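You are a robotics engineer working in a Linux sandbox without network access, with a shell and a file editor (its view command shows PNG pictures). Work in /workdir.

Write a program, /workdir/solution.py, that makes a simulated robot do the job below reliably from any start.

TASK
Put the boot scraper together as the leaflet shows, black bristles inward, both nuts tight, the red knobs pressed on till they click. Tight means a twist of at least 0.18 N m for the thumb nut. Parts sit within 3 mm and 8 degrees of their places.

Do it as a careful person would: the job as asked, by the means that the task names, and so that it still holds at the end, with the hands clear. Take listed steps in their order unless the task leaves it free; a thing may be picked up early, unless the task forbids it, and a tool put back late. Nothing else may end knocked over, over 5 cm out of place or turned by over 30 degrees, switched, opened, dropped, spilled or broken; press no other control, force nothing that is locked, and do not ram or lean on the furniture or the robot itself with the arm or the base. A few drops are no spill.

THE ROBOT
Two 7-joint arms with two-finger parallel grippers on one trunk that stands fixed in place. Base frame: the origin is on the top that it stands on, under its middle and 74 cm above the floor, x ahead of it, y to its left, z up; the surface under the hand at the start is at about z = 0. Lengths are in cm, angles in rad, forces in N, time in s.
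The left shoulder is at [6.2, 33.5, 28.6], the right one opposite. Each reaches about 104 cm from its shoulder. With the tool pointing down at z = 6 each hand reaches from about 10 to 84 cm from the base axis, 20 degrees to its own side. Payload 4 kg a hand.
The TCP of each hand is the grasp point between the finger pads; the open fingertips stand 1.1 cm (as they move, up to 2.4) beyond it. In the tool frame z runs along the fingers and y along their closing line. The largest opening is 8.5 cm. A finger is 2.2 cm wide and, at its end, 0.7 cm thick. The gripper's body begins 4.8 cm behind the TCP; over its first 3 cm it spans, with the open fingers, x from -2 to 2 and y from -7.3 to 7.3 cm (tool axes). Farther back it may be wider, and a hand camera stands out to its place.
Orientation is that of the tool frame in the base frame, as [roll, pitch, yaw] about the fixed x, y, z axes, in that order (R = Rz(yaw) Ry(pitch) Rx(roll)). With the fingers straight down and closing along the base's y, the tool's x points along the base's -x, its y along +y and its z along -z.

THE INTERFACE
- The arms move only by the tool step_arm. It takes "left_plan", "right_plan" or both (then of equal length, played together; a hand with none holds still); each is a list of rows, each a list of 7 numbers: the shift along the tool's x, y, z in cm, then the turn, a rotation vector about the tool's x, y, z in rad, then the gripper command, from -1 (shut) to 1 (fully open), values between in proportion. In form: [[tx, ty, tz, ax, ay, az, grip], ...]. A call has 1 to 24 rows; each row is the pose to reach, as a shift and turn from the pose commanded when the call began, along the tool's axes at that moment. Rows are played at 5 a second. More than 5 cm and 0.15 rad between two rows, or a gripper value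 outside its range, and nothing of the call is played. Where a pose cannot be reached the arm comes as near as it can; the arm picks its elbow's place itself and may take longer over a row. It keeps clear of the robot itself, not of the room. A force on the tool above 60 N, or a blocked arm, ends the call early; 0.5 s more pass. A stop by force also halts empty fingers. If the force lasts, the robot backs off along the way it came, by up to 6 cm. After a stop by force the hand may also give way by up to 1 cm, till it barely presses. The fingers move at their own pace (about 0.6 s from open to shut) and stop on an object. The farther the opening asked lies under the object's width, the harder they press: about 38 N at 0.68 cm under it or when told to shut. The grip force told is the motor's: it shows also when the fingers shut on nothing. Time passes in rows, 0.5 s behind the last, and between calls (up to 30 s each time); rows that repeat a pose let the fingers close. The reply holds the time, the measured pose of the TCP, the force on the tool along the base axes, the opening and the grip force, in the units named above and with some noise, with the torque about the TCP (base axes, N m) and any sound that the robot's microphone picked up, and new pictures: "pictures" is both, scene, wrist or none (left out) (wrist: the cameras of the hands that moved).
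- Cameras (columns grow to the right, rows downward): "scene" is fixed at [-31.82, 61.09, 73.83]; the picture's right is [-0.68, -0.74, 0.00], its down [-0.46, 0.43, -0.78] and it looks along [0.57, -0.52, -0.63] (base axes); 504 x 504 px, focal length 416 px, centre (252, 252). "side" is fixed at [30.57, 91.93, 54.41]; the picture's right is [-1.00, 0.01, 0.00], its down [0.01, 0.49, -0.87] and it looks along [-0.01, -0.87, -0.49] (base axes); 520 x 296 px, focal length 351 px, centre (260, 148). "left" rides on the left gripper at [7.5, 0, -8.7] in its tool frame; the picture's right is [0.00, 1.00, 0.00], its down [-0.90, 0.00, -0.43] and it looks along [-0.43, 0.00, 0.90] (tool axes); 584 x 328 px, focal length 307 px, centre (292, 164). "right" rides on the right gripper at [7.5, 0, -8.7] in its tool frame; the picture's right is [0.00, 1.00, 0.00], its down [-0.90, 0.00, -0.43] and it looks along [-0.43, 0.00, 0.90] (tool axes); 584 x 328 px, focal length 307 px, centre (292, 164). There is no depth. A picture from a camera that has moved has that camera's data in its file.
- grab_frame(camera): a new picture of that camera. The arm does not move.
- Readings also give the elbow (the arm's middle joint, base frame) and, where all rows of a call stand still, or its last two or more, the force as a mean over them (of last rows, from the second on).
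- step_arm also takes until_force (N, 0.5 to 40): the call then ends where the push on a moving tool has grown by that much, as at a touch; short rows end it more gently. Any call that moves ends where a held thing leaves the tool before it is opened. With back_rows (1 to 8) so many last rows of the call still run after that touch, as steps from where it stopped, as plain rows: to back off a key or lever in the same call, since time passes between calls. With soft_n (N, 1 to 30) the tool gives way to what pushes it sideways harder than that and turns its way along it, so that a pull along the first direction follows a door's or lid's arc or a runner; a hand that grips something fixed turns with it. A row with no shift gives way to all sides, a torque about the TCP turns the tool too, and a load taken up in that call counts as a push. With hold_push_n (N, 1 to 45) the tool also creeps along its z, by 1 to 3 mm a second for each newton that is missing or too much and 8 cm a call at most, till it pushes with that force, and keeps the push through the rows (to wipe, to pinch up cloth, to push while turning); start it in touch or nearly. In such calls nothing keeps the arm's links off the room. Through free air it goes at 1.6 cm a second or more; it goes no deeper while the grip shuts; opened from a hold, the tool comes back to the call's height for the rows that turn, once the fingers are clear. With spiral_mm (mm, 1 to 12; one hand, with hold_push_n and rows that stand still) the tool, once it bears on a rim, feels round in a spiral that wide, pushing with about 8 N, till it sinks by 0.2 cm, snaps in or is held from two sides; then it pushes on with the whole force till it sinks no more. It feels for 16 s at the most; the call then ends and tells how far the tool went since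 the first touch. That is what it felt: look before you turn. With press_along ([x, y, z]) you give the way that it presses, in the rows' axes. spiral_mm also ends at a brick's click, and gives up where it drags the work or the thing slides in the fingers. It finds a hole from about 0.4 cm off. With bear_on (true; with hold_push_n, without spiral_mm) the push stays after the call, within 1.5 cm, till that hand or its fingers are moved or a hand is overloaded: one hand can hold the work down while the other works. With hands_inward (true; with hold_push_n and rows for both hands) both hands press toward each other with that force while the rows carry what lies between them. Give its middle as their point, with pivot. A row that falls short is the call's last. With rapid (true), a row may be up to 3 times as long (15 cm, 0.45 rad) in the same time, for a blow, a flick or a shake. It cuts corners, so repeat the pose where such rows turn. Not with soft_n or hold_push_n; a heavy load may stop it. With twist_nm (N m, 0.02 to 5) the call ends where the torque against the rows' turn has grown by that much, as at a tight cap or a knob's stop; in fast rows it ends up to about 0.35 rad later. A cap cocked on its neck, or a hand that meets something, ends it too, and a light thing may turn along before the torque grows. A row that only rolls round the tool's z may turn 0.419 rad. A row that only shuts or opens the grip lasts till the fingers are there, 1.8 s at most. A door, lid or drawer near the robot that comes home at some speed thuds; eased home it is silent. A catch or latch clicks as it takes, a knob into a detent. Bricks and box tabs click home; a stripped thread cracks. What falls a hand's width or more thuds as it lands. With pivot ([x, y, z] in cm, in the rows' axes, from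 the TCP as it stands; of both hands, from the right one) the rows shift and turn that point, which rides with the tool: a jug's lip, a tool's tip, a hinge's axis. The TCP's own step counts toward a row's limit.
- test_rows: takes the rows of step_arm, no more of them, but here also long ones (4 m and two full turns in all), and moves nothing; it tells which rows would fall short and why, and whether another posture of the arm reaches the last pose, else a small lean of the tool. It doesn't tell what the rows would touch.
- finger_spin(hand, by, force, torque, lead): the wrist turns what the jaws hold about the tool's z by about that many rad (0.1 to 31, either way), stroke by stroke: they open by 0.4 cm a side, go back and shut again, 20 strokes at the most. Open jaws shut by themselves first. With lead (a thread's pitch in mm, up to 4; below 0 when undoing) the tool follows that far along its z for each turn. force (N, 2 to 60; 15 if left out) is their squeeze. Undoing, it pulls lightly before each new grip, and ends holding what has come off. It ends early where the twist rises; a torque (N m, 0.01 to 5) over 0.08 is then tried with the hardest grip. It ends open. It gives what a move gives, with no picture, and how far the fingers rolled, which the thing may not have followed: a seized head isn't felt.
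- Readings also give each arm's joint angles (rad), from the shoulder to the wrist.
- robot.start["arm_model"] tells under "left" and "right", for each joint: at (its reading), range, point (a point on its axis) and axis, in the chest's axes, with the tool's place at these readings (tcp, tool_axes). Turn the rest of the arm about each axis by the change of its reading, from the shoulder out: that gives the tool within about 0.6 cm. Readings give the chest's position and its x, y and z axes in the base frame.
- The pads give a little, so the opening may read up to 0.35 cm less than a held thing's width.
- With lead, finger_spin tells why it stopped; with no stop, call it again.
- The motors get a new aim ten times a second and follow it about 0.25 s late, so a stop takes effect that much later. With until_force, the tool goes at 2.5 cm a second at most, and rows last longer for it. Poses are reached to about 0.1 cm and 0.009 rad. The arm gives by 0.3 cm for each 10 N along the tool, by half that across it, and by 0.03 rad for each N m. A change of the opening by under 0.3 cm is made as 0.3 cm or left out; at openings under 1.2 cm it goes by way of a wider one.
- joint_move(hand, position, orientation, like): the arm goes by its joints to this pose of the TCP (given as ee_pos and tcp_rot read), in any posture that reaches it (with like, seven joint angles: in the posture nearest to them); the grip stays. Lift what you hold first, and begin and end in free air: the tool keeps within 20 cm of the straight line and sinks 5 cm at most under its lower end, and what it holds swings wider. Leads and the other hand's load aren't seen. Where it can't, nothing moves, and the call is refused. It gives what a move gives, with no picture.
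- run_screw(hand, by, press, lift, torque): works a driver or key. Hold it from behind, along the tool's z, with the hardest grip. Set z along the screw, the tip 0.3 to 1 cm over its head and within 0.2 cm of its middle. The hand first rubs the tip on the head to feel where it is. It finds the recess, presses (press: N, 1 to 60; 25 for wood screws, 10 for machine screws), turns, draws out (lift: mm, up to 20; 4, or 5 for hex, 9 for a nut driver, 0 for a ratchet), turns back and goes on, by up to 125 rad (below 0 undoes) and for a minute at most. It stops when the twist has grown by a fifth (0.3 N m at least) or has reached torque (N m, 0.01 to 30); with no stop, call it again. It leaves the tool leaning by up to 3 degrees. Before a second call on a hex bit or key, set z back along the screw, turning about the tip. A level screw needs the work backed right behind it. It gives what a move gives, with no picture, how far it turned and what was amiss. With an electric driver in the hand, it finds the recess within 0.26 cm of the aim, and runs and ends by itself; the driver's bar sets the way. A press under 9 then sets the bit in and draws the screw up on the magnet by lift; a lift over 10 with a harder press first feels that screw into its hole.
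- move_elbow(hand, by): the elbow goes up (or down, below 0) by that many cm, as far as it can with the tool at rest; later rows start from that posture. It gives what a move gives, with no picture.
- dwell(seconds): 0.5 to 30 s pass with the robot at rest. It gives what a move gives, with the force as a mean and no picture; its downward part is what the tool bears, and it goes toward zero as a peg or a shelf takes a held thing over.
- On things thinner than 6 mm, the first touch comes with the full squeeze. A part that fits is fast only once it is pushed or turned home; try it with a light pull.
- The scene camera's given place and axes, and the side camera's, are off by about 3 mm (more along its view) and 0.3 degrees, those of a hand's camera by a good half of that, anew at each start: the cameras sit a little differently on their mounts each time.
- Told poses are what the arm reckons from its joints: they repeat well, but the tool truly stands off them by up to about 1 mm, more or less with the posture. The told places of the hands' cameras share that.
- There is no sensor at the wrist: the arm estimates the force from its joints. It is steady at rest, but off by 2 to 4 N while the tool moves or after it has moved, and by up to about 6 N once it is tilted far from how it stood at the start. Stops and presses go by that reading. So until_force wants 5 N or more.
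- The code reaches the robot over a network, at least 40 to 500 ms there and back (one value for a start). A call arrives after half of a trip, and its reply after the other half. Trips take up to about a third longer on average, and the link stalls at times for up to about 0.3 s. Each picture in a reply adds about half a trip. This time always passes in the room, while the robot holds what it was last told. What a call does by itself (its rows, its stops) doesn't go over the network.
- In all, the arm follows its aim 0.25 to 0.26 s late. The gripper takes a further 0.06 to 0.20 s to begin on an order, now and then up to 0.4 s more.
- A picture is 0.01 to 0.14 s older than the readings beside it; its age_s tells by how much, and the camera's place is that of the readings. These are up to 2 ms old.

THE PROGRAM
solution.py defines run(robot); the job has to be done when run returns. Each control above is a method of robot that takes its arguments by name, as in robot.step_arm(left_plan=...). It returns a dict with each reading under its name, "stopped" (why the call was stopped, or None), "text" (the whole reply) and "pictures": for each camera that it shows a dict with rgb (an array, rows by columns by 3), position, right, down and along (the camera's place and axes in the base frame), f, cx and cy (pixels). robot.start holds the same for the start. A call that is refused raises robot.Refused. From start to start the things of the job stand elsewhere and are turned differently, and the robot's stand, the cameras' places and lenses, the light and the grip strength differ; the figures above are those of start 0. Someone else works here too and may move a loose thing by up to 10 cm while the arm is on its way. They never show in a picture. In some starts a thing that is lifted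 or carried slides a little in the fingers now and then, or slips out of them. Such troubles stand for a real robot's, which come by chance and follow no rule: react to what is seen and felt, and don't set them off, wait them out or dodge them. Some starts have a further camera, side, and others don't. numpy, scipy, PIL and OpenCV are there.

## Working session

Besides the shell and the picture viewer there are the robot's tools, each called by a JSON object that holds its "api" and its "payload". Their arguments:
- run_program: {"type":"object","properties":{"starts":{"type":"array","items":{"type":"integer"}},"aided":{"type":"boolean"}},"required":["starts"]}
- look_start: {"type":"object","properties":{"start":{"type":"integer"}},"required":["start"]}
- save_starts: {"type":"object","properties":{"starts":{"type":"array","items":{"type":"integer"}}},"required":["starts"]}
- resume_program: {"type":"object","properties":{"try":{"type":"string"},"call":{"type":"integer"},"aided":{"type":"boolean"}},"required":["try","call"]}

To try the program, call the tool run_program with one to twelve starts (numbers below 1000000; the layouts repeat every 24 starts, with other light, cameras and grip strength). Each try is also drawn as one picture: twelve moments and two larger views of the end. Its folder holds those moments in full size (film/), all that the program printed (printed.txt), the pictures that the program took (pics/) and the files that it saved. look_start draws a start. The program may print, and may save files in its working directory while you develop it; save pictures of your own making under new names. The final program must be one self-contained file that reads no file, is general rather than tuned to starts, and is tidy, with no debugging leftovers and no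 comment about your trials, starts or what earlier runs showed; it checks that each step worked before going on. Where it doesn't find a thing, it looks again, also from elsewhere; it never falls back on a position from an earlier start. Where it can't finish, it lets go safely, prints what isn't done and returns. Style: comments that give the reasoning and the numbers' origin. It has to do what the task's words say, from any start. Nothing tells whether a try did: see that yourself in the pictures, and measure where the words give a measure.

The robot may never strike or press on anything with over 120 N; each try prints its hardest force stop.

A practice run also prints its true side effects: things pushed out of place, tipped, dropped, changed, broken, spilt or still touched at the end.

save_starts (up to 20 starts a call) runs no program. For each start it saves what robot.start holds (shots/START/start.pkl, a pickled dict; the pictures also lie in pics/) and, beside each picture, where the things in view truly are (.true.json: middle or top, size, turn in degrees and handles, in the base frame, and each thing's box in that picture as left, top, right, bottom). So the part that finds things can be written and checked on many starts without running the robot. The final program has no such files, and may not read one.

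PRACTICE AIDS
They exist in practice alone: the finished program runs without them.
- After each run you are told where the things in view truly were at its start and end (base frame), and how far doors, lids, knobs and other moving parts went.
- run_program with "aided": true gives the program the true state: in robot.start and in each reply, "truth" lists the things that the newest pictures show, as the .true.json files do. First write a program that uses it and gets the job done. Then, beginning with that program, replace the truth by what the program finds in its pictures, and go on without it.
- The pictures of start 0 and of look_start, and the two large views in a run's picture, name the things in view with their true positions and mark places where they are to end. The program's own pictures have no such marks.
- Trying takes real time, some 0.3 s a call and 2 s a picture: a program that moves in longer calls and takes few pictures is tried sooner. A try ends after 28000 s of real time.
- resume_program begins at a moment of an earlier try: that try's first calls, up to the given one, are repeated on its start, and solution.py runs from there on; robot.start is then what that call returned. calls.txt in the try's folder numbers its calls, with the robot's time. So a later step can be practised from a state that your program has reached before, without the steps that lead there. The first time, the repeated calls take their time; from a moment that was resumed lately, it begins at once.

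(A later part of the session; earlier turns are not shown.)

{"api": "run_program", "payload": {"starts": [243,244,245,246,251,252,253,255,256,257,259,260], "aided": true}}

```text
start 243: the program ran to its end; ended at 1472 s after 790 calls; force stops 0; side effects: none; picture: runs/026_start243/film.png
truly, at the start (base frame, cm): sole brush middle [23.6, 34.9, 3.4], turned -88.0 degrees; sole brush middle [19.8, 44.3, 3.4], turned 89.0 degrees; sole brush middle [27.0, 51.0, 3.4], turned -90.0 degrees; clamp bar middle [39.9, 43.0, 3.5], turned -90.0 degrees; clamp bar middle [45.5, 43.0, 3.5], turned 90.0 degrees; side brush middle [30.2, -7.5, 2.9], turned -180.0 degrees; side brush middle [32.2, -21.2, 2.9], turned 123.0 degrees; side brush middle [40.7, -7.9, 2.9], turned 73.0 degrees; side brush middle [45.2, -24.9, 2.9], turned 152.0 degrees; thumb nut middle [18.7, -1.3, 2.0], turned 143.0 degrees; red knob middle [20.8, -22.0, 2.3], turned -166.0 degrees; thumb nut middle [13.9, -23.4, 0.8], turned -10.0 degrees; red knob middle [19.5, -10.6, 2.3], turned 48.0 degrees; boot scraper base middle [34.0, 16.0, 8.3], turned -90.0 degrees; blue football shirt middle [31.6, 70.0, 4.2], its own corners (two of the hem, then the upper outer ends) [[25.2, 70.7, 0.6], [33.1, 72.4, 0.5], [34.4, 62.6, 3.0], [26.0, 75.1, 0.5]], the middle of its top edge [40.8, 64.0, 0.6], 15% lying open; boot scraper board middle [34.0, 16.0, 1.0], turned -90.0 degrees
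truly, at the end (base frame, cm): sole brush middle [34.0, 11.2, 4.6], turned -90.0 degrees; sole brush middle [34.1, 16.1, 4.6], turned 89.0 degrees; sole brush middle [34.1, 21.1, 4.6], turned -91.0 degrees; clamp bar middle [26.1, 16.2, 4.9], turned -90.0 degrees; clamp bar middle [42.0, 16.1, 4.9], turned 90.0 degrees; side brush middle [34.0, 27.0, 12.5], turned -90.0 degrees; side brush middle [34.0, 5.3, 9.1], turned 90.0 degrees; side brush middle [34.1, 27.1, 9.1], turned -90.0 degrees; side brush middle [33.9, 5.2, 12.5], turned 90.0 degrees; thumb nut middle [42.4, 16.1, 4.5], turned 118.0 degrees; red knob middle [33.9, 3.9, 15.4], turned -110.0 degrees; thumb nut middle [25.6, 16.2, 4.5], turned -30.0 degrees; red knob middle [34.0, 28.3, 15.4], turned -10.0 degrees; blue football shirt middle [31.6, 70.0, 4.2], its own corners (two of the hem, then the upper outer ends) [[25.2, 70.7, 0.6], [33.1, 72.4, 0.5], [34.4, 62.6, 3.0], [26.0, 75.1, 0.5]], the middle of its top edge [40.8, 64.0, 0.6], 15% lying open; small laundry basket middle [31.5, 69.5, 4.3], turned -90.0 degrees
The boot scraper is put together.
sim 1472 real 2116

start 244: the program ran to its end; ended at 1474 s after 846 calls; force stops 0; side effects: none; picture: runs/026_start244/film.png
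truly, at the start (base frame, cm): sole brush middle [27.0, 22.0, 3.4], turned -90.0 degrees; sole brush middle [27.0, 29.0, 3.4], turned -90.0 degrees; sole brush middle [27.0, 36.0, 3.4], turned -90.0 degrees; clamp bar middle [40.0, 28.0, 3.5], turned -90.0 degrees; clamp bar middle [45.5, 28.0, 3.5], turned 90.0 degrees; side brush middle [30.2, -22.5, 2.9], turned -180.0 degrees; side brush middle [32.4, -39.7, 2.9], turned -15.0 degrees; side brush middle [40.3, -25.9, 2.9], turned -77.0 degrees; side brush middle [48.1, -36.0, 2.9], turned -87.0 degrees; thumb nut middle [17.7, -20.0, 2.0], turned -113.0 degrees; red knob middle [23.8, -33.0, 2.3], turned 17.0 degrees; thumb nut middle [16.0, -30.6, 1.3], turned -3.0 degrees; red knob middle [18.5, -26.1, 2.3], turned 91.0 degrees; boot scraper leaflet middle [61.3, 1.0, 13.3], turned -90.0 degrees; boot scraper base middle [34.0, 1.0, 8.3], turned -90.0 degrees; boot scraper board middle [34.0, 1.0, 1.0], turned -90.0 degrees
truly, at the end (base frame, cm): sole brush middle [34.0, -3.9, 4.6], turned -90.0 degrees; sole brush middle [34.0, 1.1, 4.6], turned -90.0 degrees; sole brush middle [34.0, 6.1, 4.6], turned -90.0 degrees; clamp bar middle [41.8, 1.1, 4.9], turned 90.0 degrees; clamp bar middle [26.0, 1.1, 4.9], turned -90.0 degrees; side brush middle [33.8, 12.0, 12.5], turned -90.0 degrees; side brush middle [33.9, -9.9, 12.5], turned 90.0 degrees; side brush middle [33.9, 12.0, 9.1], turned -90.0 degrees; side brush middle [33.9, -9.8, 9.1], turned 90.0 degrees; thumb nut middle [42.3, 1.1, 4.5], turned -71.0 degrees; red knob middle [33.9, 13.3, 15.4], turned 145.0 degrees; thumb nut middle [25.5, 1.1, 4.5], turned 141.0 degrees; red knob middle [33.9, -11.1, 15.4], turned 94.0 degrees; blue football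 shirt middle [31.6, 55.0, 4.2], its own corners (two of the hem, then the upper outer ends) [[25.2, 55.7, 0.6], [33.1, 57.4, 0.5], [34.4, 47.6, 3.0], [26.1, 60.1, 0.5]], the middle of its top edge [40.9, 49.0, 0.6], 15% lying open; small laundry basket middle [31.5, 54.5, 4.3], turned -90.0 degrees
Setback: a thumb nut slipped from the fingers.
The boot scraper is put together.
sim 1474 real 2034

start 245: the program ran to its end; ended at 1456 s after 871 calls; force stops 0; side effects: none; picture: runs/026_start245/film.png
truly, at the start (base frame, cm): sole brush middle [18.0, 3.2, 3.4], turned 168.0 degrees; sole brush middle [27.0, 29.0, 3.4], turned -90.0 degrees; sole brush middle [27.0, 36.0, 3.4], turned -90.0 degrees; clamp bar middle [39.9, 28.0, 3.5], turned -90.0 degrees; clamp bar middle [45.5, 28.0, 3.5], turned 90.0 degrees; side brush middle [33.4, -22.4, 2.9], turned 176.0 degrees; side brush middle [35.5, -38.3, 2.9], turned -178.0 degrees; side brush middle [45.9, -30.1, 2.9], turned -147.0 degrees; side brush middle [47.9, -41.4, 2.9], turned 79.0 degrees; thumb nut middle [14.9, -18.5, 0.8], turned -46.0 degrees; red knob middle [12.3, -38.0, 1.1], turned -101.0 degrees; thumb nut middle [20.9, -22.5, 2.0], turned 84.0 degrees; red knob middle [14.6, -28.5, 1.3], turned -80.0 degrees; boot scraper leaflet middle [61.3, 1.0, 13.3], turned -90.0 degrees; boot scraper base middle [34.0, 1.0, 8.3], turned -90.0 degrees; boot scraper board middle [34.0, 1.0, 1.0], turned -90.0 degrees
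truly, at the end (base frame, cm): sole brush middle [33.9, -4.0, 4.6], turned 90.0 degrees; sole brush middle [34.1, 1.0, 4.6], turned -90.0 degrees; sole brush middle [34.0, 6.0, 4.6], turned -90.0 degrees; clamp bar middle [26.1, 1.1, 4.9], turned -90.0 degrees; clamp bar middle [41.9, 0.9, 4.9], turned 90.0 degrees; side brush middle [34.0, -9.8, 12.5], turned 90.0 degrees; side brush middle [34.0, 11.9, 12.5], turned -90.0 degrees; side brush middle [34.0, -9.9, 9.1], turned 90.0 degrees; side brush middle [34.0, 12.0, 9.1], turned -90.0 degrees; thumb nut middle [25.6, 1.0, 4.5], turned -69.0 degrees; red knob middle [34.0, 13.2, 15.4], turned 49.0 degrees; thumb nut middle [42.4, 1.0, 4.5], turned 111.0 degrees; red knob middle [34.0, -11.2, 15.4], turned 155.0 degrees; blue football shirt middle [31.6, 55.0, 4.2], its own corners (two of the hem, then the upper outer ends) [[25.2, 55.7, 0.6], [33.1, 57.4, 0.5], [34.4, 47.6, 3.0], [26.0, 60.1, 0.5]], the middle of its top edge [40.8, 49.0, 0.6], 15% lying open; small laundry basket middle [31.5, 54.5, 4.3], turned -90.0 degrees
Setback: a side brush has slid in the fingers.
The boot scraper is put together.
sim 1456 real 1804

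start 246: the program ran to its end; ended at 2114 s after 1155 calls; force stops 0; side effects: none; picture: runs/026_start246/film.png
truly, at the start (base frame, cm): sole brush middle [13.7, 14.9, 3.0], turned -84.0 degrees; sole brush middle [27.0, 39.0, 3.4], turned -90.0 degrees; sole brush middle [27.0, 46.0, 3.4], turned -90.0 degrees; clamp bar middle [40.0, 38.0, 3.5], turned -90.0 degrees; clamp bar middle [45.5, 38.0, 3.5], turned 90.0 degrees; side brush middle [30.2, -12.5, 2.9], turned 180.0 degrees; side brush middle [35.1, -32.2, 2.9], turned 153.0 degrees; side brush middle [52.2, -20.8, 2.7], turned -43.0 degrees; side brush middle [47.7, -33.9, 2.7], turned -58.0 degrees; thumb nut middle [21.5, -10.0, 2.3], turned -90.0 degrees; red knob middle [15.8, -23.0, 1.6], turned -42.0 degrees; thumb nut middle [15.1, -31.3, 0.8], turned -56.0 degrees; red knob middle [23.2, -22.8, 2.3], turned 26.0 degrees; boot scraper leaflet middle [61.3, 11.0, 13.3], turned -90.0 degrees; boot scraper base middle [34.0, 11.0, 8.3], turned -90.0 degrees; boot scraper board middle [34.0, 11.0, 1.0], turned -90.0 degrees
truly, at the end (base frame, cm): sole brush middle [34.4, 16.1, 4.6], turned -90.0 degrees; sole brush middle [34.3, 11.0, 4.6], turned -90.0 degrees; sole brush middle [34.3, 6.1, 4.6], turned -90.0 degrees; clamp bar middle [42.1, 10.9, 4.9], turned 90.0 degrees; clamp bar middle [26.3, 11.1, 4.9], turned -90.0 degrees; side brush middle [34.3, 21.9, 9.1], turned -90.0 degrees; side brush middle [34.2, 0.2, 9.1], turned 90.0 degrees; side brush middle [34.3, 21.9, 12.5], turned -91.0 degrees; side brush middle [34.1, 0.2, 12.5], turned 90.0 degrees; thumb nut middle [42.6, 11.0, 4.5], turned 164.0 degrees; red knob middle [15.7, -23.0, 1.6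], turned -40.0 degrees; thumb nut middle [25.8, 11.1, 4.5], turned -51.0 degrees; red knob middle [34.3, 23.2, 15.4], turned -29.0 degrees; blue football shirt middle [31.6, 65.0, 4.2], its own corners (two of the hem, then the upper outer ends) [[25.2, 65.7, 0.6], [33.1, 67.4, 0.5], [34.4, 57.6, 3.0], [26.1, 70.1, 0.5]], the middle of its top edge [40.9, 59.0, 0.6], 15% lying open; small laundry basket middle [31.5, 64.5, 4.3], turned -90.0 degrees
Setback: a red knob doesn't sit in its place.
Setback: a knob doesn't click.
Setback: a knob doesn't click.
Setback: a knob doesn't click.
Setback: a knob doesn't click.
Setback: a knob doesn't click.
Setback: a knob doesn't click.
Setback: a knob doesn't click.
Setback: a knob doesn't click.
Setback: a knob doesn't click.
Setback: a knob doesn't click.
Setback: a knob doesn't click.
Setback: a knob doesn't click.
Setback: a knob doesn't click.
Not done: press a red knob home, put on a red knob.
sim 2114 real 2736

start 251: the program ran to its end; ended at 1773 s after 882 calls; force stops 1, the hardest at 60 N; side effects: none; picture: runs/026_start251/film.png
truly, at the start (base frame, cm): sole brush middle [12.4, 0.2, 3.4], turned -178.0 degrees; sole brush middle [18.6, 20.7, 3.4], turned 102.0 degrees; sole brush middle [22.0, 36.0, 3.4], turned -90.0 degrees; clamp bar middle [34.9, 28.0, 3.5], turned -90.0 degrees; clamp bar middle [40.5, 28.0, 3.5], turned 90.0 degrees; side brush middle [25.2, -22.5, 2.9], turned -180.0 degrees; side brush middle [25.2, -36.5, 2.9], turned -180.0 degrees; side brush middle [36.8, -28.9, 2.9], turned -164.0 degrees; side brush middle [36.3, -44.0, 2.7], turned 41.0 degrees; thumb nut middle [7.6, -18.9, 0.8], turned -145.0 degrees; red knob middle [12.7, -40.5,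 2.3], turned -122.0 degrees; red knob middle [20.0, -39.4, 2.3], turned -177.0 degrees; boot scraper leaflet middle [56.3, 1.0, 13.3], turned -90.0 degrees; boot scraper base middle [29.0, 1.0, 8.3], turned -90.0 degrees; boot scraper board middle [29.0, 1.0, 1.0], turned -90.0 degrees
truly, at the end (base frame, cm): sole brush middle [28.9, -4.0, 4.6], turned 90.0 degrees; sole brush middle [29.0, 6.0, 4.6], turned 90.0 degrees; sole brush middle [29.1, 1.1, 4.6], turned -90.0 degrees; clamp bar middle [21.1, 1.1, 4.9], turned -90.0 degrees; clamp bar middle [37.0, 1.0, 4.9], turned 90.0 degrees; side brush middle [29.0, -9.9, 9.1], turned 90.0 degrees; side brush middle [29.0, 11.9, 9.1], turned -90.0 degrees; side brush middle [29.0, 11.9, 12.5], turned -90.0 degrees; side brush middle [29.1, -9.8, 12.5], turned 90.0 degrees; thumb nut middle [37.4, 1.0, 4.5], turned -102.0 degrees; red knob middle [29.0, -11.2, 15.4], turned -73.0 degrees; thumb nut middle [20.6, 1.0, 4.5], turned 50.0 degrees; red knob middle [29.0, 13.2, 15.4], turned 158.0 degrees; blue football shirt middle [26.6, 55.0, 4.2], its own corners (two of the hem, then the upper outer ends) [[20.2, 55.7, 0.6], [28.1, 57.4, 0.5], [29.4, 47.6, 3.0], [21.0, 60.1, 0.5]], the middle of its top edge [35.8, 49.0, 0.6], 15% lying open; small laundry basket middle [26.5, 54.5, 4.3], turned -90.0 degrees
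Setback: the fingers didn't shut on the thumb nut.
The boot scraper is put together.
sim 1773 real 2245

start 252: the program ran to its end; ended at 1326 s after 779 calls; force stops 0; side effects: none; picture: runs/026_start252/film.png
truly, at the start (base frame, cm): sole brush middle [14.4, -2.1, 3.1], turned 59.0 degrees; sole brush middle [18.4, 22.8, 3.4], turned 81.0 degrees; sole brush middle [25.2, 36.8, 3.4], turned 115.0 degrees; clamp bar middle [39.9, 28.0, 3.5], turned -90.0 degrees; clamp bar middle [45.5, 28.0, 3.5], turned 90.0 degrees; side brush middle [33.0, -25.6, 2.9], turned 89.0 degrees; side brush middle [30.2, -36.5, 2.9], turned -180.0 degrees; side brush middle [50.1, -39.4, 2.9], turned -161.0 degrees; side brush middle [37.9, -36.4, 2.9], turned 170.0 degrees; thumb nut middle [17.9, -18.5, 2.0], turned 103.0 degrees; red knob middle [15.2, -23.9, 1.1], turned 63.0 degrees; thumb nut middle [19.2, -42.8, 2.0], turned 32.0 degrees; red knob middle [20.2, -33.8, 2.3], turned 6.0 degrees; boot scraper leaflet middle [61.3, 1.0, 13.3], turned -90.0 degrees; boot scraper base middle [34.0, 1.0, 8.3], turned -90.0 degrees; boot scraper board middle [34.0, 1.0, 1.0], turned -90.0 degrees
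truly, at the end (base frame, cm): sole brush middle [34.1, 6.1, 4.6], turned 90.0 degrees; sole brush middle [34.1, 1.1, 4.6], turned 90.0 degrees; sole brush middle [33.9, -3.9, 4.6], turned -90.0 degrees; clamp bar middle [26.1, 1.1, 4.9], turned -90.0 degrees; clamp bar middle [42.0, 1.1, 4.9], turned 90.0 degrees; side brush middle [34.0, -9.8, 12.5], turned 90.0 degrees; side brush middle [33.9, 12.0, 9.1], turned -90.0 degrees; side brush middle [34.0, 11.9, 12.5], turned -90.0 degrees; side brush middle [34.0, -9.8, 9.1], turned 90.0 degrees; thumb nut middle [42.4, 1.1, 4.5], turned 66.0 degrees; red knob middle [34.0, -11.1, 15.4], turned 74.0 degrees; thumb nut middle [25.6, 1.1, 4.5], turned -51.0 degrees; red knob middle [34.0, 13.3, 15.4], turned -4.0 degrees; blue football shirt middle [31.6, 55.0, 4.2], its own corners (two of the hem, then the upper outer ends) [[25.2, 55.7, 0.6], [33.1, 57.4, 0.5], [34.4, 47.6, 3.0], [26.0, 60.1, 0.5]], the middle of its top edge [40.8, 49.0, 0.6], 15% lying open; small laundry basket middle [31.5, 54.5, 4.3], turned -90.0 degrees
The boot scraper is put together.
sim 1326 real 1683

start 253: the program ran to its end; ended at 1585 s after 795 calls; force stops 0; side effects: none; picture: runs/026_start253/film.png
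truly, at the start (base frame, cm): sole brush middle [12.8, 17.6, 2.2], turned 20.0 degrees; sole brush middle [25.4, 32.6, 3.4], turned -106.0 degrees; sole brush middle [27.0, 46.0, 3.4], turned -90.0 degrees; clamp bar middle [40.0, 38.0, 3.5], turned -90.0 degrees; clamp bar middle [45.5, 38.0, 3.5], turned 90.0 degrees; side brush middle [37.6, -12.1, 2.9], turned -135.0 degrees; side brush middle [33.6, -30.3, 2.9], turned 67.0 degrees; side brush middle [49.0, -17.7, 2.9], turned -8.0 degrees; side brush middle [48.1, -34.0, 2.5], turned 98.0 degrees; thumb nut middle [21.7, -6.7, 2.0], turned -130.0 degrees; red knob middle [17.6, -31.9, 2.3], turned 177.0 degrees; thumb nut middle [16.0, -22.1, 1.1], turned 63.0 degrees; red knob middle [25.5, -20.0, 2.3], turned 176.0 degrees; boot scraper leaflet middle [61.3, 11.0, 13.3], turned -90.0 degrees; boot scraper base middle [34.0, 11.0, 8.3], turned -90.0 degrees; boot scraper board middle [34.0, 11.0, 1.0], turned -90.0 degrees
truly, at the end (base frame, cm): sole brush middle [34.1, 11.0, 4.6], turned 90.0 degrees; sole brush middle [34.1, 16.0, 4.6], turned -90.0 degrees; sole brush middle [33.9, 5.9, 4.6], turned 90.0 degrees; clamp bar middle [26.1, 11.0, 4.9], turned -90.0 degrees; clamp bar middle [42.0, 10.9, 4.9], turned 90.0 degrees; side brush middle [34.1, 21.9, 9.1], turned -90.0 degrees; side brush middle [34.1, 0.1, 9.1], turned 90.0 degrees; side brush middle [34.0, 21.8, 12.5], turned -90.0 degrees; side brush middle [34.0, 0.1, 12.5], turned 90.0 degrees; thumb nut middle [25.6, 11.0, 4.5], turned -132.0 degrees; red knob middle [34.0, -1.2, 15.4], turned -178.0 degrees; thumb nut middle [42.4, 11.0, 4.5], turned 10.0 degrees; red knob middle [34.0, 23.2, 15.4], turned 114.0 degrees; blue football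 shirt middle [31.6, 65.0, 4.2], its own corners (two of the hem, then the upper outer ends) [[25.2, 65.7, 0.6], [33.1, 67.4, 0.5], [34.4, 57.6, 3.0], [26.1, 70.1, 0.5]], the middle of its top edge [40.9, 59.0, 0.6], 15% lying open; small laundry basket middle [31.5, 64.5, 4.3], turned -90.0 degrees
Setback: a thumb nut slipped from the fingers.
The boot scraper is put together.
sim 1585 real 2112

start 255: the program ran to its end; ended at 1328 s after 789 calls; force stops 0; side effects: none; picture: runs/026_start255/film.png
truly, at the start (base frame, cm): sole brush middle [24.1, 31.9, 3.4], turned -107.0 degrees; sole brush middle [27.0, 39.0, 3.4], turned -90.0 degrees; sole brush middle [20.2, 45.5, 3.4], turned 74.0 degrees; clamp bar middle [39.9, 38.0, 3.5], turned -90.0 degrees; clamp bar middle [45.5, 38.0, 3.5], turned 90.0 degrees; side brush middle [30.2, -12.5, 2.9], turned -180.0 degrees; side brush middle [31.4, -31.8, 2.9], turned 107.0 degrees; side brush middle [43.2, -12.8, 2.9], turned -174.0 degrees; side brush middle [50.0, -30.7, 2.9], turned -31.0 degrees; thumb nut middle [12.2, -7.0, 0.8], turned 169.0 degrees; red knob middle [19.6, -18.7, 2.3], turned -46.0 degrees; thumb nut middle [12.0, -14.0, 0.8], turned -71.0 degrees; red knob middle [13.0, -27.2, 1.1], turned 110.0 degrees; boot scraper leaflet middle [61.3, 11.0, 13.3], turned -90.0 degrees; boot scraper base middle [34.0, 11.0, 8.3], turned -90.0 degrees; boot scraper board middle [34.0, 11.0, 1.0], turned -90.0 degrees
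truly, at the end (base frame, cm): sole brush middle [34.1, 10.9, 4.6], turned -90.0 degrees; sole brush middle [34.1, 6.0, 4.6], turned -90.0 degrees; sole brush middle [34.1, 15.9, 4.6], turned 90.0 degrees; clamp bar middle [26.1, 11.0, 4.9], turned -90.0 degrees; clamp bar middle [41.9, 10.9, 4.9], turned 90.0 degrees; side brush middle [34.0, 0.1, 9.1], turned 90.0 degrees; side brush middle [34.1, 0.1, 12.5], turned 90.0 degrees; side brush middle [34.0, 21.8, 12.5], turned -90.0 degrees; side brush middle [34.0, 21.9, 9.1], turned -90.0 degrees; thumb nut middle [42.4, 11.0, 4.5], turned -167.0 degrees; red knob middle [34.0, -1.2, 15.4], turned -2.0 degrees; thumb nut middle [25.6, 11.0, 4.5], turned -37.0 degrees; red knob middle [34.0, 23.2, 15.4], turned 159.0 degrees; blue football shirt middle [31.6, 65.0, 4.2], its own corners (two of the hem, then the upper outer ends) [[25.2, 65.7, 0.6], [33.1, 67.4, 0.5], [34.4, 57.6, 3.0], [26.0, 70.1, 0.5]], the middle of its top edge [40.8, 59.0, 0.6], 15% lying open; small laundry basket middle [31.5, 64.5, 4.3], turned -90.0 degrees
The boot scraper is put together.
sim 1328 real 1740

start 256: the program ran to its end; ended at 1536 s after 818 calls; force stops 0; side effects: none; picture: runs/026_start256/film.png
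truly, at the start (base frame, cm): sole brush middle [13.8, 5.1, 2.9], turned 152.0 degrees; sole brush middle [18.2, 19.4, 3.4], turned 83.0 degrees; sole brush middle [21.8, 35.1, 3.4], turned -64.0 degrees; clamp bar middle [39.9, 28.0, 3.5], turned -90.0 degrees; clamp bar middle [45.5, 28.0, 3.5], turned 90.0 degrees; side brush middle [30.9, -21.1, 2.9], turned 11.0 degrees; side brush middle [30.2, -36.5, 2.9], turned -180.0 degrees; side brush middle [41.7, -22.5, 2.9], turned -180.0 degrees; side brush middle [49.1, -36.5, 2.9], turned 124.0 degrees; thumb nut middle [18.2, -16.4, 2.0], turned -37.0 degrees; red knob middle [21.4, -35.5, 2.3], turned -17.0 degrees; thumb nut middle [15.0, -42.8, 0.8], turned 85.0 degrees; red knob middle [18.2, -27.2, 2.3], turned 165.0 degrees; boot scraper leaflet middle [61.3, 1.0, 13.3], turned -90.0 degrees; boot scraper base middle [34.0, 1.0, 8.3], turned -90.0 degrees; boot scraper board middle [34.0, 1.0, 1.0], turned -90.0 degrees
truly, at the end (base frame, cm): sole brush middle [34.1, 6.0, 4.6], turned 90.0 degrees; sole brush middle [34.1, -4.0, 4.6], turned 90.0 degrees; sole brush middle [34.1, 1.0, 4.6], turned -90.0 degrees; clamp bar middle [26.1, 1.1, 4.9], turned -90.0 degrees; clamp bar middle [41.9, 1.0, 4.9], turned 90.0 degrees; side brush middle [34.1, -9.9, 9.1], turned 90.0 degrees; side brush middle [34.0, 11.9, 12.5], turned -90.0 degrees; side brush middle [34.0, 11.9, 9.1], turned -89.0 degrees; side brush middle [34.0, -9.8, 12.5], turned 90.0 degrees; thumb nut middle [42.4, 1.0, 4.5], turned -56.0 degrees; red knob middle [34.0, -11.2, 15.4], turned -30.0 degrees; thumb nut middle [25.6, 1.0, 4.5], turned 75.0 degrees; red knob middle [34.0, 13.2, 15.4], turned 162.0 degrees; blue football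 shirt middle [31.6, 55.0, 4.2], its own corners (two of the hem, then the upper outer ends) [[25.2, 55.7, 0.6], [33.1, 57.4, 0.5], [34.4, 47.6, 3.0], [26.0, 60.1, 0.5]], the middle of its top edge [40.8, 49.0, 0.6], 15% lying open; small laundry basket middle [31.5, 54.5, 4.3], turned -90.0 degrees
Setback: something has been moved.
The boot scraper is put together.
sim 1536 real 2115

start 257: the program ran to its end; ended at 1438 s after 847 calls; force stops 0; side effects: none; picture: runs/026_start257/film.png
truly, at the start (base frame, cm): sole brush middle [12.4, 19.8, 3.0], turned -103.0 degrees; sole brush middle [25.5, 33.6, 3.4], turned 85.0 degrees; sole brush middle [23.4, 46.8, 3.4], turned 65.0 degrees; clamp bar middle [40.0, 38.0, 3.5], turned -90.0 degrees; clamp bar middle [45.5, 38.0, 3.5], turned 90.0 degrees; side brush middle [30.2, -12.5, 2.9], turned 180.0 degrees; side brush middle [39.5, -31.2, 2.9], turned 149.0 degrees; side brush middle [40.3, -14.8, 2.9], turned -103.0 degrees; side brush middle [50.5, -30.7, 2.9], turned -173.0 degrees; thumb nut middle [14.1, -7.4, 0.8], turned 89.0 degrees; red knob middle [19.3, -28.1, 2.3], turned -85.0 degrees; thumb nut middle [24.1, -16.8, 2.0], turned 86.0 degrees; red knob middle [13.0, -28.1, 1.1], turned -3.0 degrees; boot scraper leaflet middle [61.3, 11.0, 13.3], turned -90.0 degrees; boot scraper base middle [34.0, 11.0, 8.3], turned -90.0 degrees; boot scraper board middle [34.0, 11.0, 1.0], turned -90.0 degrees
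truly, at the end (base frame, cm): sole brush middle [34.1, 16.2, 4.6], turned -90.0 degrees; sole brush middle [34.1, 11.2, 4.6], turned 89.0 degrees; sole brush middle [34.0, 6.2, 4.6], turned 90.0 degrees; clamp bar middle [26.0, 11.3, 4.9], turned -90.0 degrees; clamp bar middle [42.0, 11.1, 4.9], turned 90.0 degrees; side brush middle [34.0, 0.4, 9.1], turned 90.0 degrees; side brush middle [33.9, 0.3, 12.5], turned 90.0 degrees; side brush middle [34.0, 22.1, 12.5], turned -91.0 degrees; side brush middle [34.0, 22.2, 9.1], turned -90.0 degrees; thumb nut middle [25.6, 11.3, 4.5], turned 77.0 degrees; red knob middle [33.9, -1.0, 15.4], turned -80.0 degrees; thumb nut middle [42.4, 11.2, 4.5], turned 59.0 degrees; red knob middle [34.0, 23.4, 15.4], turned 145.0 degrees; blue football shirt middle [31.6, 65.0, 4.2], its own corners (two of the hem, then the upper outer ends) [[25.2, 65.7, 0.6], [33.1, 67.4, 0.5], [34.4, 57.6, 3.0], [26.1, 70.1, 0.5]], the middle of its top edge [40.9, 59.0, 0.6], 15% lying open; small laundry basket middle [31.5, 64.5, 4.3], turned -90.0 degrees
The boot scraper is put together.
sim 1438 real 2021

start 259: the program ran to its end; ended at 1774 s after 872 calls; force stops 0; side effects: none; picture: runs/026_start259/film.png
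truly, at the start (base frame, cm): sole brush middle [27.0, 32.0, 3.4], turned -90.0 degrees; sole brush middle [27.0, 39.0, 3.4], turned -90.0 degrees; sole brush middle [22.4, 45.2, 3.4], turned -95.0 degrees; clamp bar middle [39.9, 38.0, 3.5], turned -90.0 degrees; clamp bar middle [45.5, 38.0, 3.5], turned 90.0 degrees; side brush middle [31.0, -21.3, 2.9], turned 3.0 degrees; side brush middle [52.4, -21.0, 2.5], turned -5.0 degrees; side brush middle [41.7, -12.5, 2.9], turned -180.0 degrees; side brush middle [41.7, -26.5, 2.9], turned -180.0 degrees; thumb nut middle [12.6, -6.1, 0.8], turned 176.0 degrees; red knob middle [14.5, -31.4, 1.1], turned 64.0 degrees; thumb nut middle [17.5, -21.6, 2.0], turned -22.0 degrees; red knob middle [24.8, -27.4, 2.3], turned 83.0 degrees; boot scraper leaflet middle [61.3, 11.0, 13.3], turned -90.0 degrees; boot scraper base middle [34.0, 11.0, 8.3], turned -90.0 degrees; boot scraper board middle [34.0, 11.0, 1.0], turned -90.0 degrees
truly, at the end (base frame, cm): sole brush middle [33.9, 16.0, 4.6], turned -90.0 degrees; sole brush middle [34.1, 11.0, 4.6], turned -90.0 degrees; sole brush middle [34.1, 6.0, 4.6], turned -90.0 degrees; clamp bar middle [41.9, 11.0, 4.9], turned 90.0 degrees; clamp bar middle [26.1, 11.0, 4.9], turned -90.0 degrees; side brush middle [34.0, 21.9, 12.5], turned -90.0 degrees; side brush middle [34.0, 0.1, 12.5], turned 90.0 degrees; side brush middle [34.0, 21.9, 9.1], turned -90.0 degrees; side brush middle [34.0, 0.2, 9.1], turned 90.0 degrees; thumb nut middle [42.4, 11.0, 4.5], turned -176.0 degrees; thumb nut middle [25.6, 11.0, 4.5], turned 120.0 degrees; red knob middle [34.0, 23.2, 15.4], turned -151.0 degrees; blue football shirt middle [31.6, 65.0, 4.2], its own corners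 (two of the hem, then the upper outer ends) [[25.2, 65.7, 0.6], [33.1, 67.4, 0.5], [34.4, 57.6, 3.0], [26.0, 70.1, 0.5]], the middle of its top edge [40.8, 59.0, 0.6], 15% lying open; small laundry basket middle [31.5, 64.5, 4.3], turned -90.0 degrees
Setback: something has been moved.
Setback: a side brush slipped from the fingers.
The boot scraper is put together.
sim 1774 real 2236

start 260: the program ran to its end; ended at 1554 s after 768 calls; force stops 0; side effects: none; picture: runs/026_start260/film.png
truly, at the start (base frame, cm): sole brush middle [19.9, 15.5, 3.4], turned 2.0 degrees; sole brush middle [27.0, 39.0, 3.4], turned -90.0 degrees; sole brush middle [27.0, 46.0, 3.4], turned -90.0 degrees; clamp bar middle [39.9, 38.0, 3.5], turned -90.0 degrees; clamp bar middle [45.5, 38.0, 3.5], turned 90.0 degrees; side brush middle [30.2, -12.5, 2.9], turned -180.0 degrees; side brush middle [30.2, -26.5, 2.9], turned -180.0 degrees; side brush middle [49.8, -22.7, 2.9], turned -46.0 degrees; side brush middle [38.6, -31.0, 2.9], turned 166.0 degrees; thumb nut middle [22.8, -8.8, 2.0], turned -52.0 degrees; red knob middle [17.2, -12.9, 2.3], turned -113.0 degrees; thumb nut middle [23.5, -14.3, 2.0], turned -81.0 degrees; red knob middle [18.7, -29.7, 2.3], turned 158.0 degrees; boot scraper base middle [34.0, 11.0, 8.3], turned -90.0 degrees; boot scraper leaflet middle [61.3, 11.0, 13.3], turned -90.0 degrees; boot scraper board middle [34.0, 11.0, 1.0], turned -90.0 degrees
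truly, at the end (base frame, cm): sole brush middle [34.1, 16.0, 4.6], turned 90.0 degrees; sole brush middle [34.1, 11.0, 4.6], turned -90.0 degrees; sole brush middle [34.1, 6.0, 4.6], turned -90.0 degrees; clamp bar middle [26.1, 11.0, 4.9], turned -90.0 degrees; clamp bar middle [42.0, 11.0, 4.9], turned 90.0 degrees; side brush middle [34.0, 0.1, 12.5], turned 90.0 degrees; side brush middle [34.0, 0.1, 9.1], turned 90.0 degrees; side brush middle [34.0, 21.9, 9.1], turned -90.0 degrees; side brush middle [34.1, 21.9, 12.5], turned -90.0 degrees; thumb nut middle [42.4, 11.0, 4.5], turned -77.0 degrees; red knob middle [34.0, -1.2, 15.4], turned -71.0 degrees; thumb nut middle [25.6, 11.0, 4.5], turned -116.0 degrees; red knob middle [34.0, 23.2, 15.4], turned 162.0 degrees; blue football shirt middle [31.6, 65.0, 4.2], its own corners (two of the hem, then the upper outer ends) [[25.2, 65.7, 0.6], [33.1, 67.4, 0.5], [34.4, 57.6, 3.0], [26.0, 70.1, 0.5]], the middle of its top edge [40.8, 59.0, 0.6], 15% lying open; small laundry basket middle [31.5, 64.5, 4.3], turned -90.0 degrees
The boot scraper is put together.
sim 1553 real 2025
```

```bash
cd /workdir; n=$(grep -n "PRINT Setback: a red knob doesn't sit" runs/026_start246/log.txt | cut -d: -f1); sed -n "$((n-34)),$((n))p" runs/026_start246/log.txt | grep -v "joint\|SETBACK" | cut -c1-175; grep -n "heard" runs/026_start246/log.txt | cut -c1-40,110-170
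```

```text
1327.4       step_ r 9 {'until_force': 15} [ 25.9  -22.36  11.9 ] F [ 1.7  0.  -1.9] Mz -0.46 gap 2.59 el [ 23. -34.  67.] 
1327.4     view 113_hand
1327.4    in hand moved [ 0.03 -0.02  0.05] [ 0.17 -0.67  0.05] err [ 0.11  0.01 -0.13] tilt 1/1
1334.5 insert seat 11 right slant 18 open +1.4
1334.5     view 114_hand
1334.5    in hand moved [-0.03 -0.02 -0.06] [0.03 0.25 0.01] err [ 0.07 -0.01 -0.06] tilt 0/1
1334.5    base_in -> [ 0.02  0.07  0.07  0.08  0.02 -0.07] cpu 0.0
1336.4       step_ r 1 {'until_force': 12} [34.63 22.69 19.32] F [ 3.   0.6 -0.7] Mz -0.12 gap 2.59 el [24. -9. 58.] 
1336.4     view 115_hand
1336.4    in hand moved [0.03 0.01 0.01] [-0.43  0.22 -0.14] err [ 0.   -0.01 -0.05] tilt 1/1
1336.4    base_in -> [ 0.01  0.08  0.08  0.09  0.06 -0.1 ] cpu 0.0
1337.9       step_ r 1 {'until_force': 12} [34.6  22.79 18.97] F [ 3.1  0.6 -0.5] Mz -0.17 gap 2.59 el [24. -8. 58.] 
1339.6       step_ r 5 {'until_force': 8.0} [34.64 22.75 18.33] F [ 3.1 -0.3 -0.4] Mz -0.28 gap 2.59 el [24. -8. 58.] stopped in row 5 (right hand): the force on the tool chan
1341.3       step_ r 5 {'hold_push_n': 10} [34.59 22.73 17.41] F [-0.8 -5.   7.3] Mz 0.0 gap 2.59 el [24. -8. 57.] heard: snap
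1341.3    insert -> True off [ 0.01  0.1  -0.06] cpu 0.6
1343.1       step_ r 2 {} [34.59 22.72 17.4 ] F [ 1.4  0.9 -0.5] Mz -0.06 gap 3.96 el [24. -8. 57.] 
1346.2       step_ r 7 {'until_force': 20} [34.61 22.75 22.84] F [ 1.6  0.8 -2.3] Mz -0.43 gap 3.96 el [23. -9. 58.] 
1346.2     view 116_fit
1356.0     view 117_confirm
1356.0    base_in -> [ 0.08  0.09  0.14  0.5   0.23 -0.14] cpu 0.1
1359.2     view 118_confirm
1359.2    base_in -> [ 0.09  0.08  0.13  0.48  0.15 -0.07] cpu 0.1
1362.4     view 119_confirm
1362.4    base_in -> [ 0.07  0.07  0.1   0.42  0.14 -0.06] cpu 0.1
1362.4    confirm -> False red knob err [ 0.05 -0.05  0.07] tilt 0/0 cpu 1.6
1362.4 PRINT Setback: a red knob doesn't sit in its place.
902:1341.3       step_ r 5 {'hold_push_n -8. 57.] heard: snap
```

```bash
cd /workdir && n=$(grep -n "stopped" runs/026_start251/log.txt | grep -v "changed by\|torque grew" | head -1 | cut -d: -f1); sed -n "$((n-9)),$((n+4))p" runs/026_start251/log.txt | cut -c1-230; echo; grep "confirm -> .*knob\|heard" runs/026_start259/log.txt | cut -c1-170
```

```text
 996.9       step_ l 2 {} [20.55  1.07  6.7 ] F [0.5 1.  1.1] Mz -0.24 gap 3.20 el [17. 15. 65.] 
 998.7       step_ l 5 {} [20.6   1.    6.52] F [-0.5  0.6 -1.3] Mz -0.02 gap 3.20 el [15. 14. 65.] 
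1000.6       step_ l 5 {} [20.63  0.99  6.52] F [-1.   0.8  0.3] Mz -0.25 gap 3.20 el [12. 13. 65.] 
1001.9       step_ l 2 {} [20.58  1.05  6.52] F [-2.1  1.9  1.3] Mz -0.17 gap 2.68 el [12. 13. 65.] 
1004.4       step_ l 8 {'twist_nm': 0.3} [20.59  1.04  6.5 ] F [-2.5  2.5  0.2] Mz -0.13 gap 2.68 el [17. 15. 65.] 
1005.8       step_ l 2 {} [20.68  0.82  6.69] F [-1.5  1.6  3.2] Mz -0.19 gap 3.24 el [17. 15. 65.] 
1008.5       step_ l 9 {} [20.56  1.01  6.51] F [ 0.2 -0.1  1.4] Mz -0.14 gap 3.24 el [12. 13. 65.] 
1010.0       step_ l 2 {} [20.56  1.04  6.53] F [-1.8  1.6  1.6] Mz -0.13 gap 2.68 el [12. 13. 65.] 
1013.0       step_ l 9 {'twist_nm': 0.3} [20.57  1.04  6.51] F [-2.3  1.8 -1.5] Mz -0.24 gap 2.68 el [17. 15. 65.] 
1014.2       step_ l 2 {} [20.61  0.75  6.64] F [-0.6 -0.7  0.4] Mz -0.1 gap 3.52 el [16. 15. 65.] stops so far: 1, the hardest at 60 N | stopped in row 1 (left hand): the force on the tool passed its limit at 60 N (the readings a
1016.8       step_ l 9 {} [20.63  0.86  6.57] F [ 0.5 -0.8  1.2] Mz -0.2 gap 3.20 el [11. 13. 65.] stops so far: 1, the hardest at 60 N
1018.2       step_ l 2 {} [20.55  1.03  6.53] F [-0.9  1.6  2.3] Mz -0.22 gap 2.68 el [11. 13. 65.] stops so far: 1, the hardest at 60 N
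1022.0       step_ l 9 {'twist_nm': 0.3} [20.55  1.07  6.51] F [-0.8  3.9  2.8] Mz -0.22 gap 2.68 el [16. 15. 65.] stops so far: 1, the hardest at 60 N
1023.9       step_ l 2 {} [20.55  1.07  6.5 ] F [0.8 0.1 1.2] Mz -0.24 gap 3.24 el [16. 15. 65.] stops so far: 1, the hardest at 60 N

1636.1    confirm -> True red knob err [-0.08  0.04 -0.03] tilt 0/0 cpu 0.4
1653.9       step_ l 8 {'hold_push_n': 38} [33.94 23.16 18.73] F [-7.8  1.9 38.2] Mz 0.13 gap 0.00 el [11. 31. 70.] heard: snap
1748.1    confirm -> True red knob err [-0.12  0.04 -0.03] tilt 0/0 cpu 0.4
1765.5       step_ r 8 {'hold_push_n': 38} [34.03 -1.03 18.8 ] F [-8.7 -9.9 38.5] Mz 0.15 gap 0.00 el [ 17. -21.  67.] heard: snap
```

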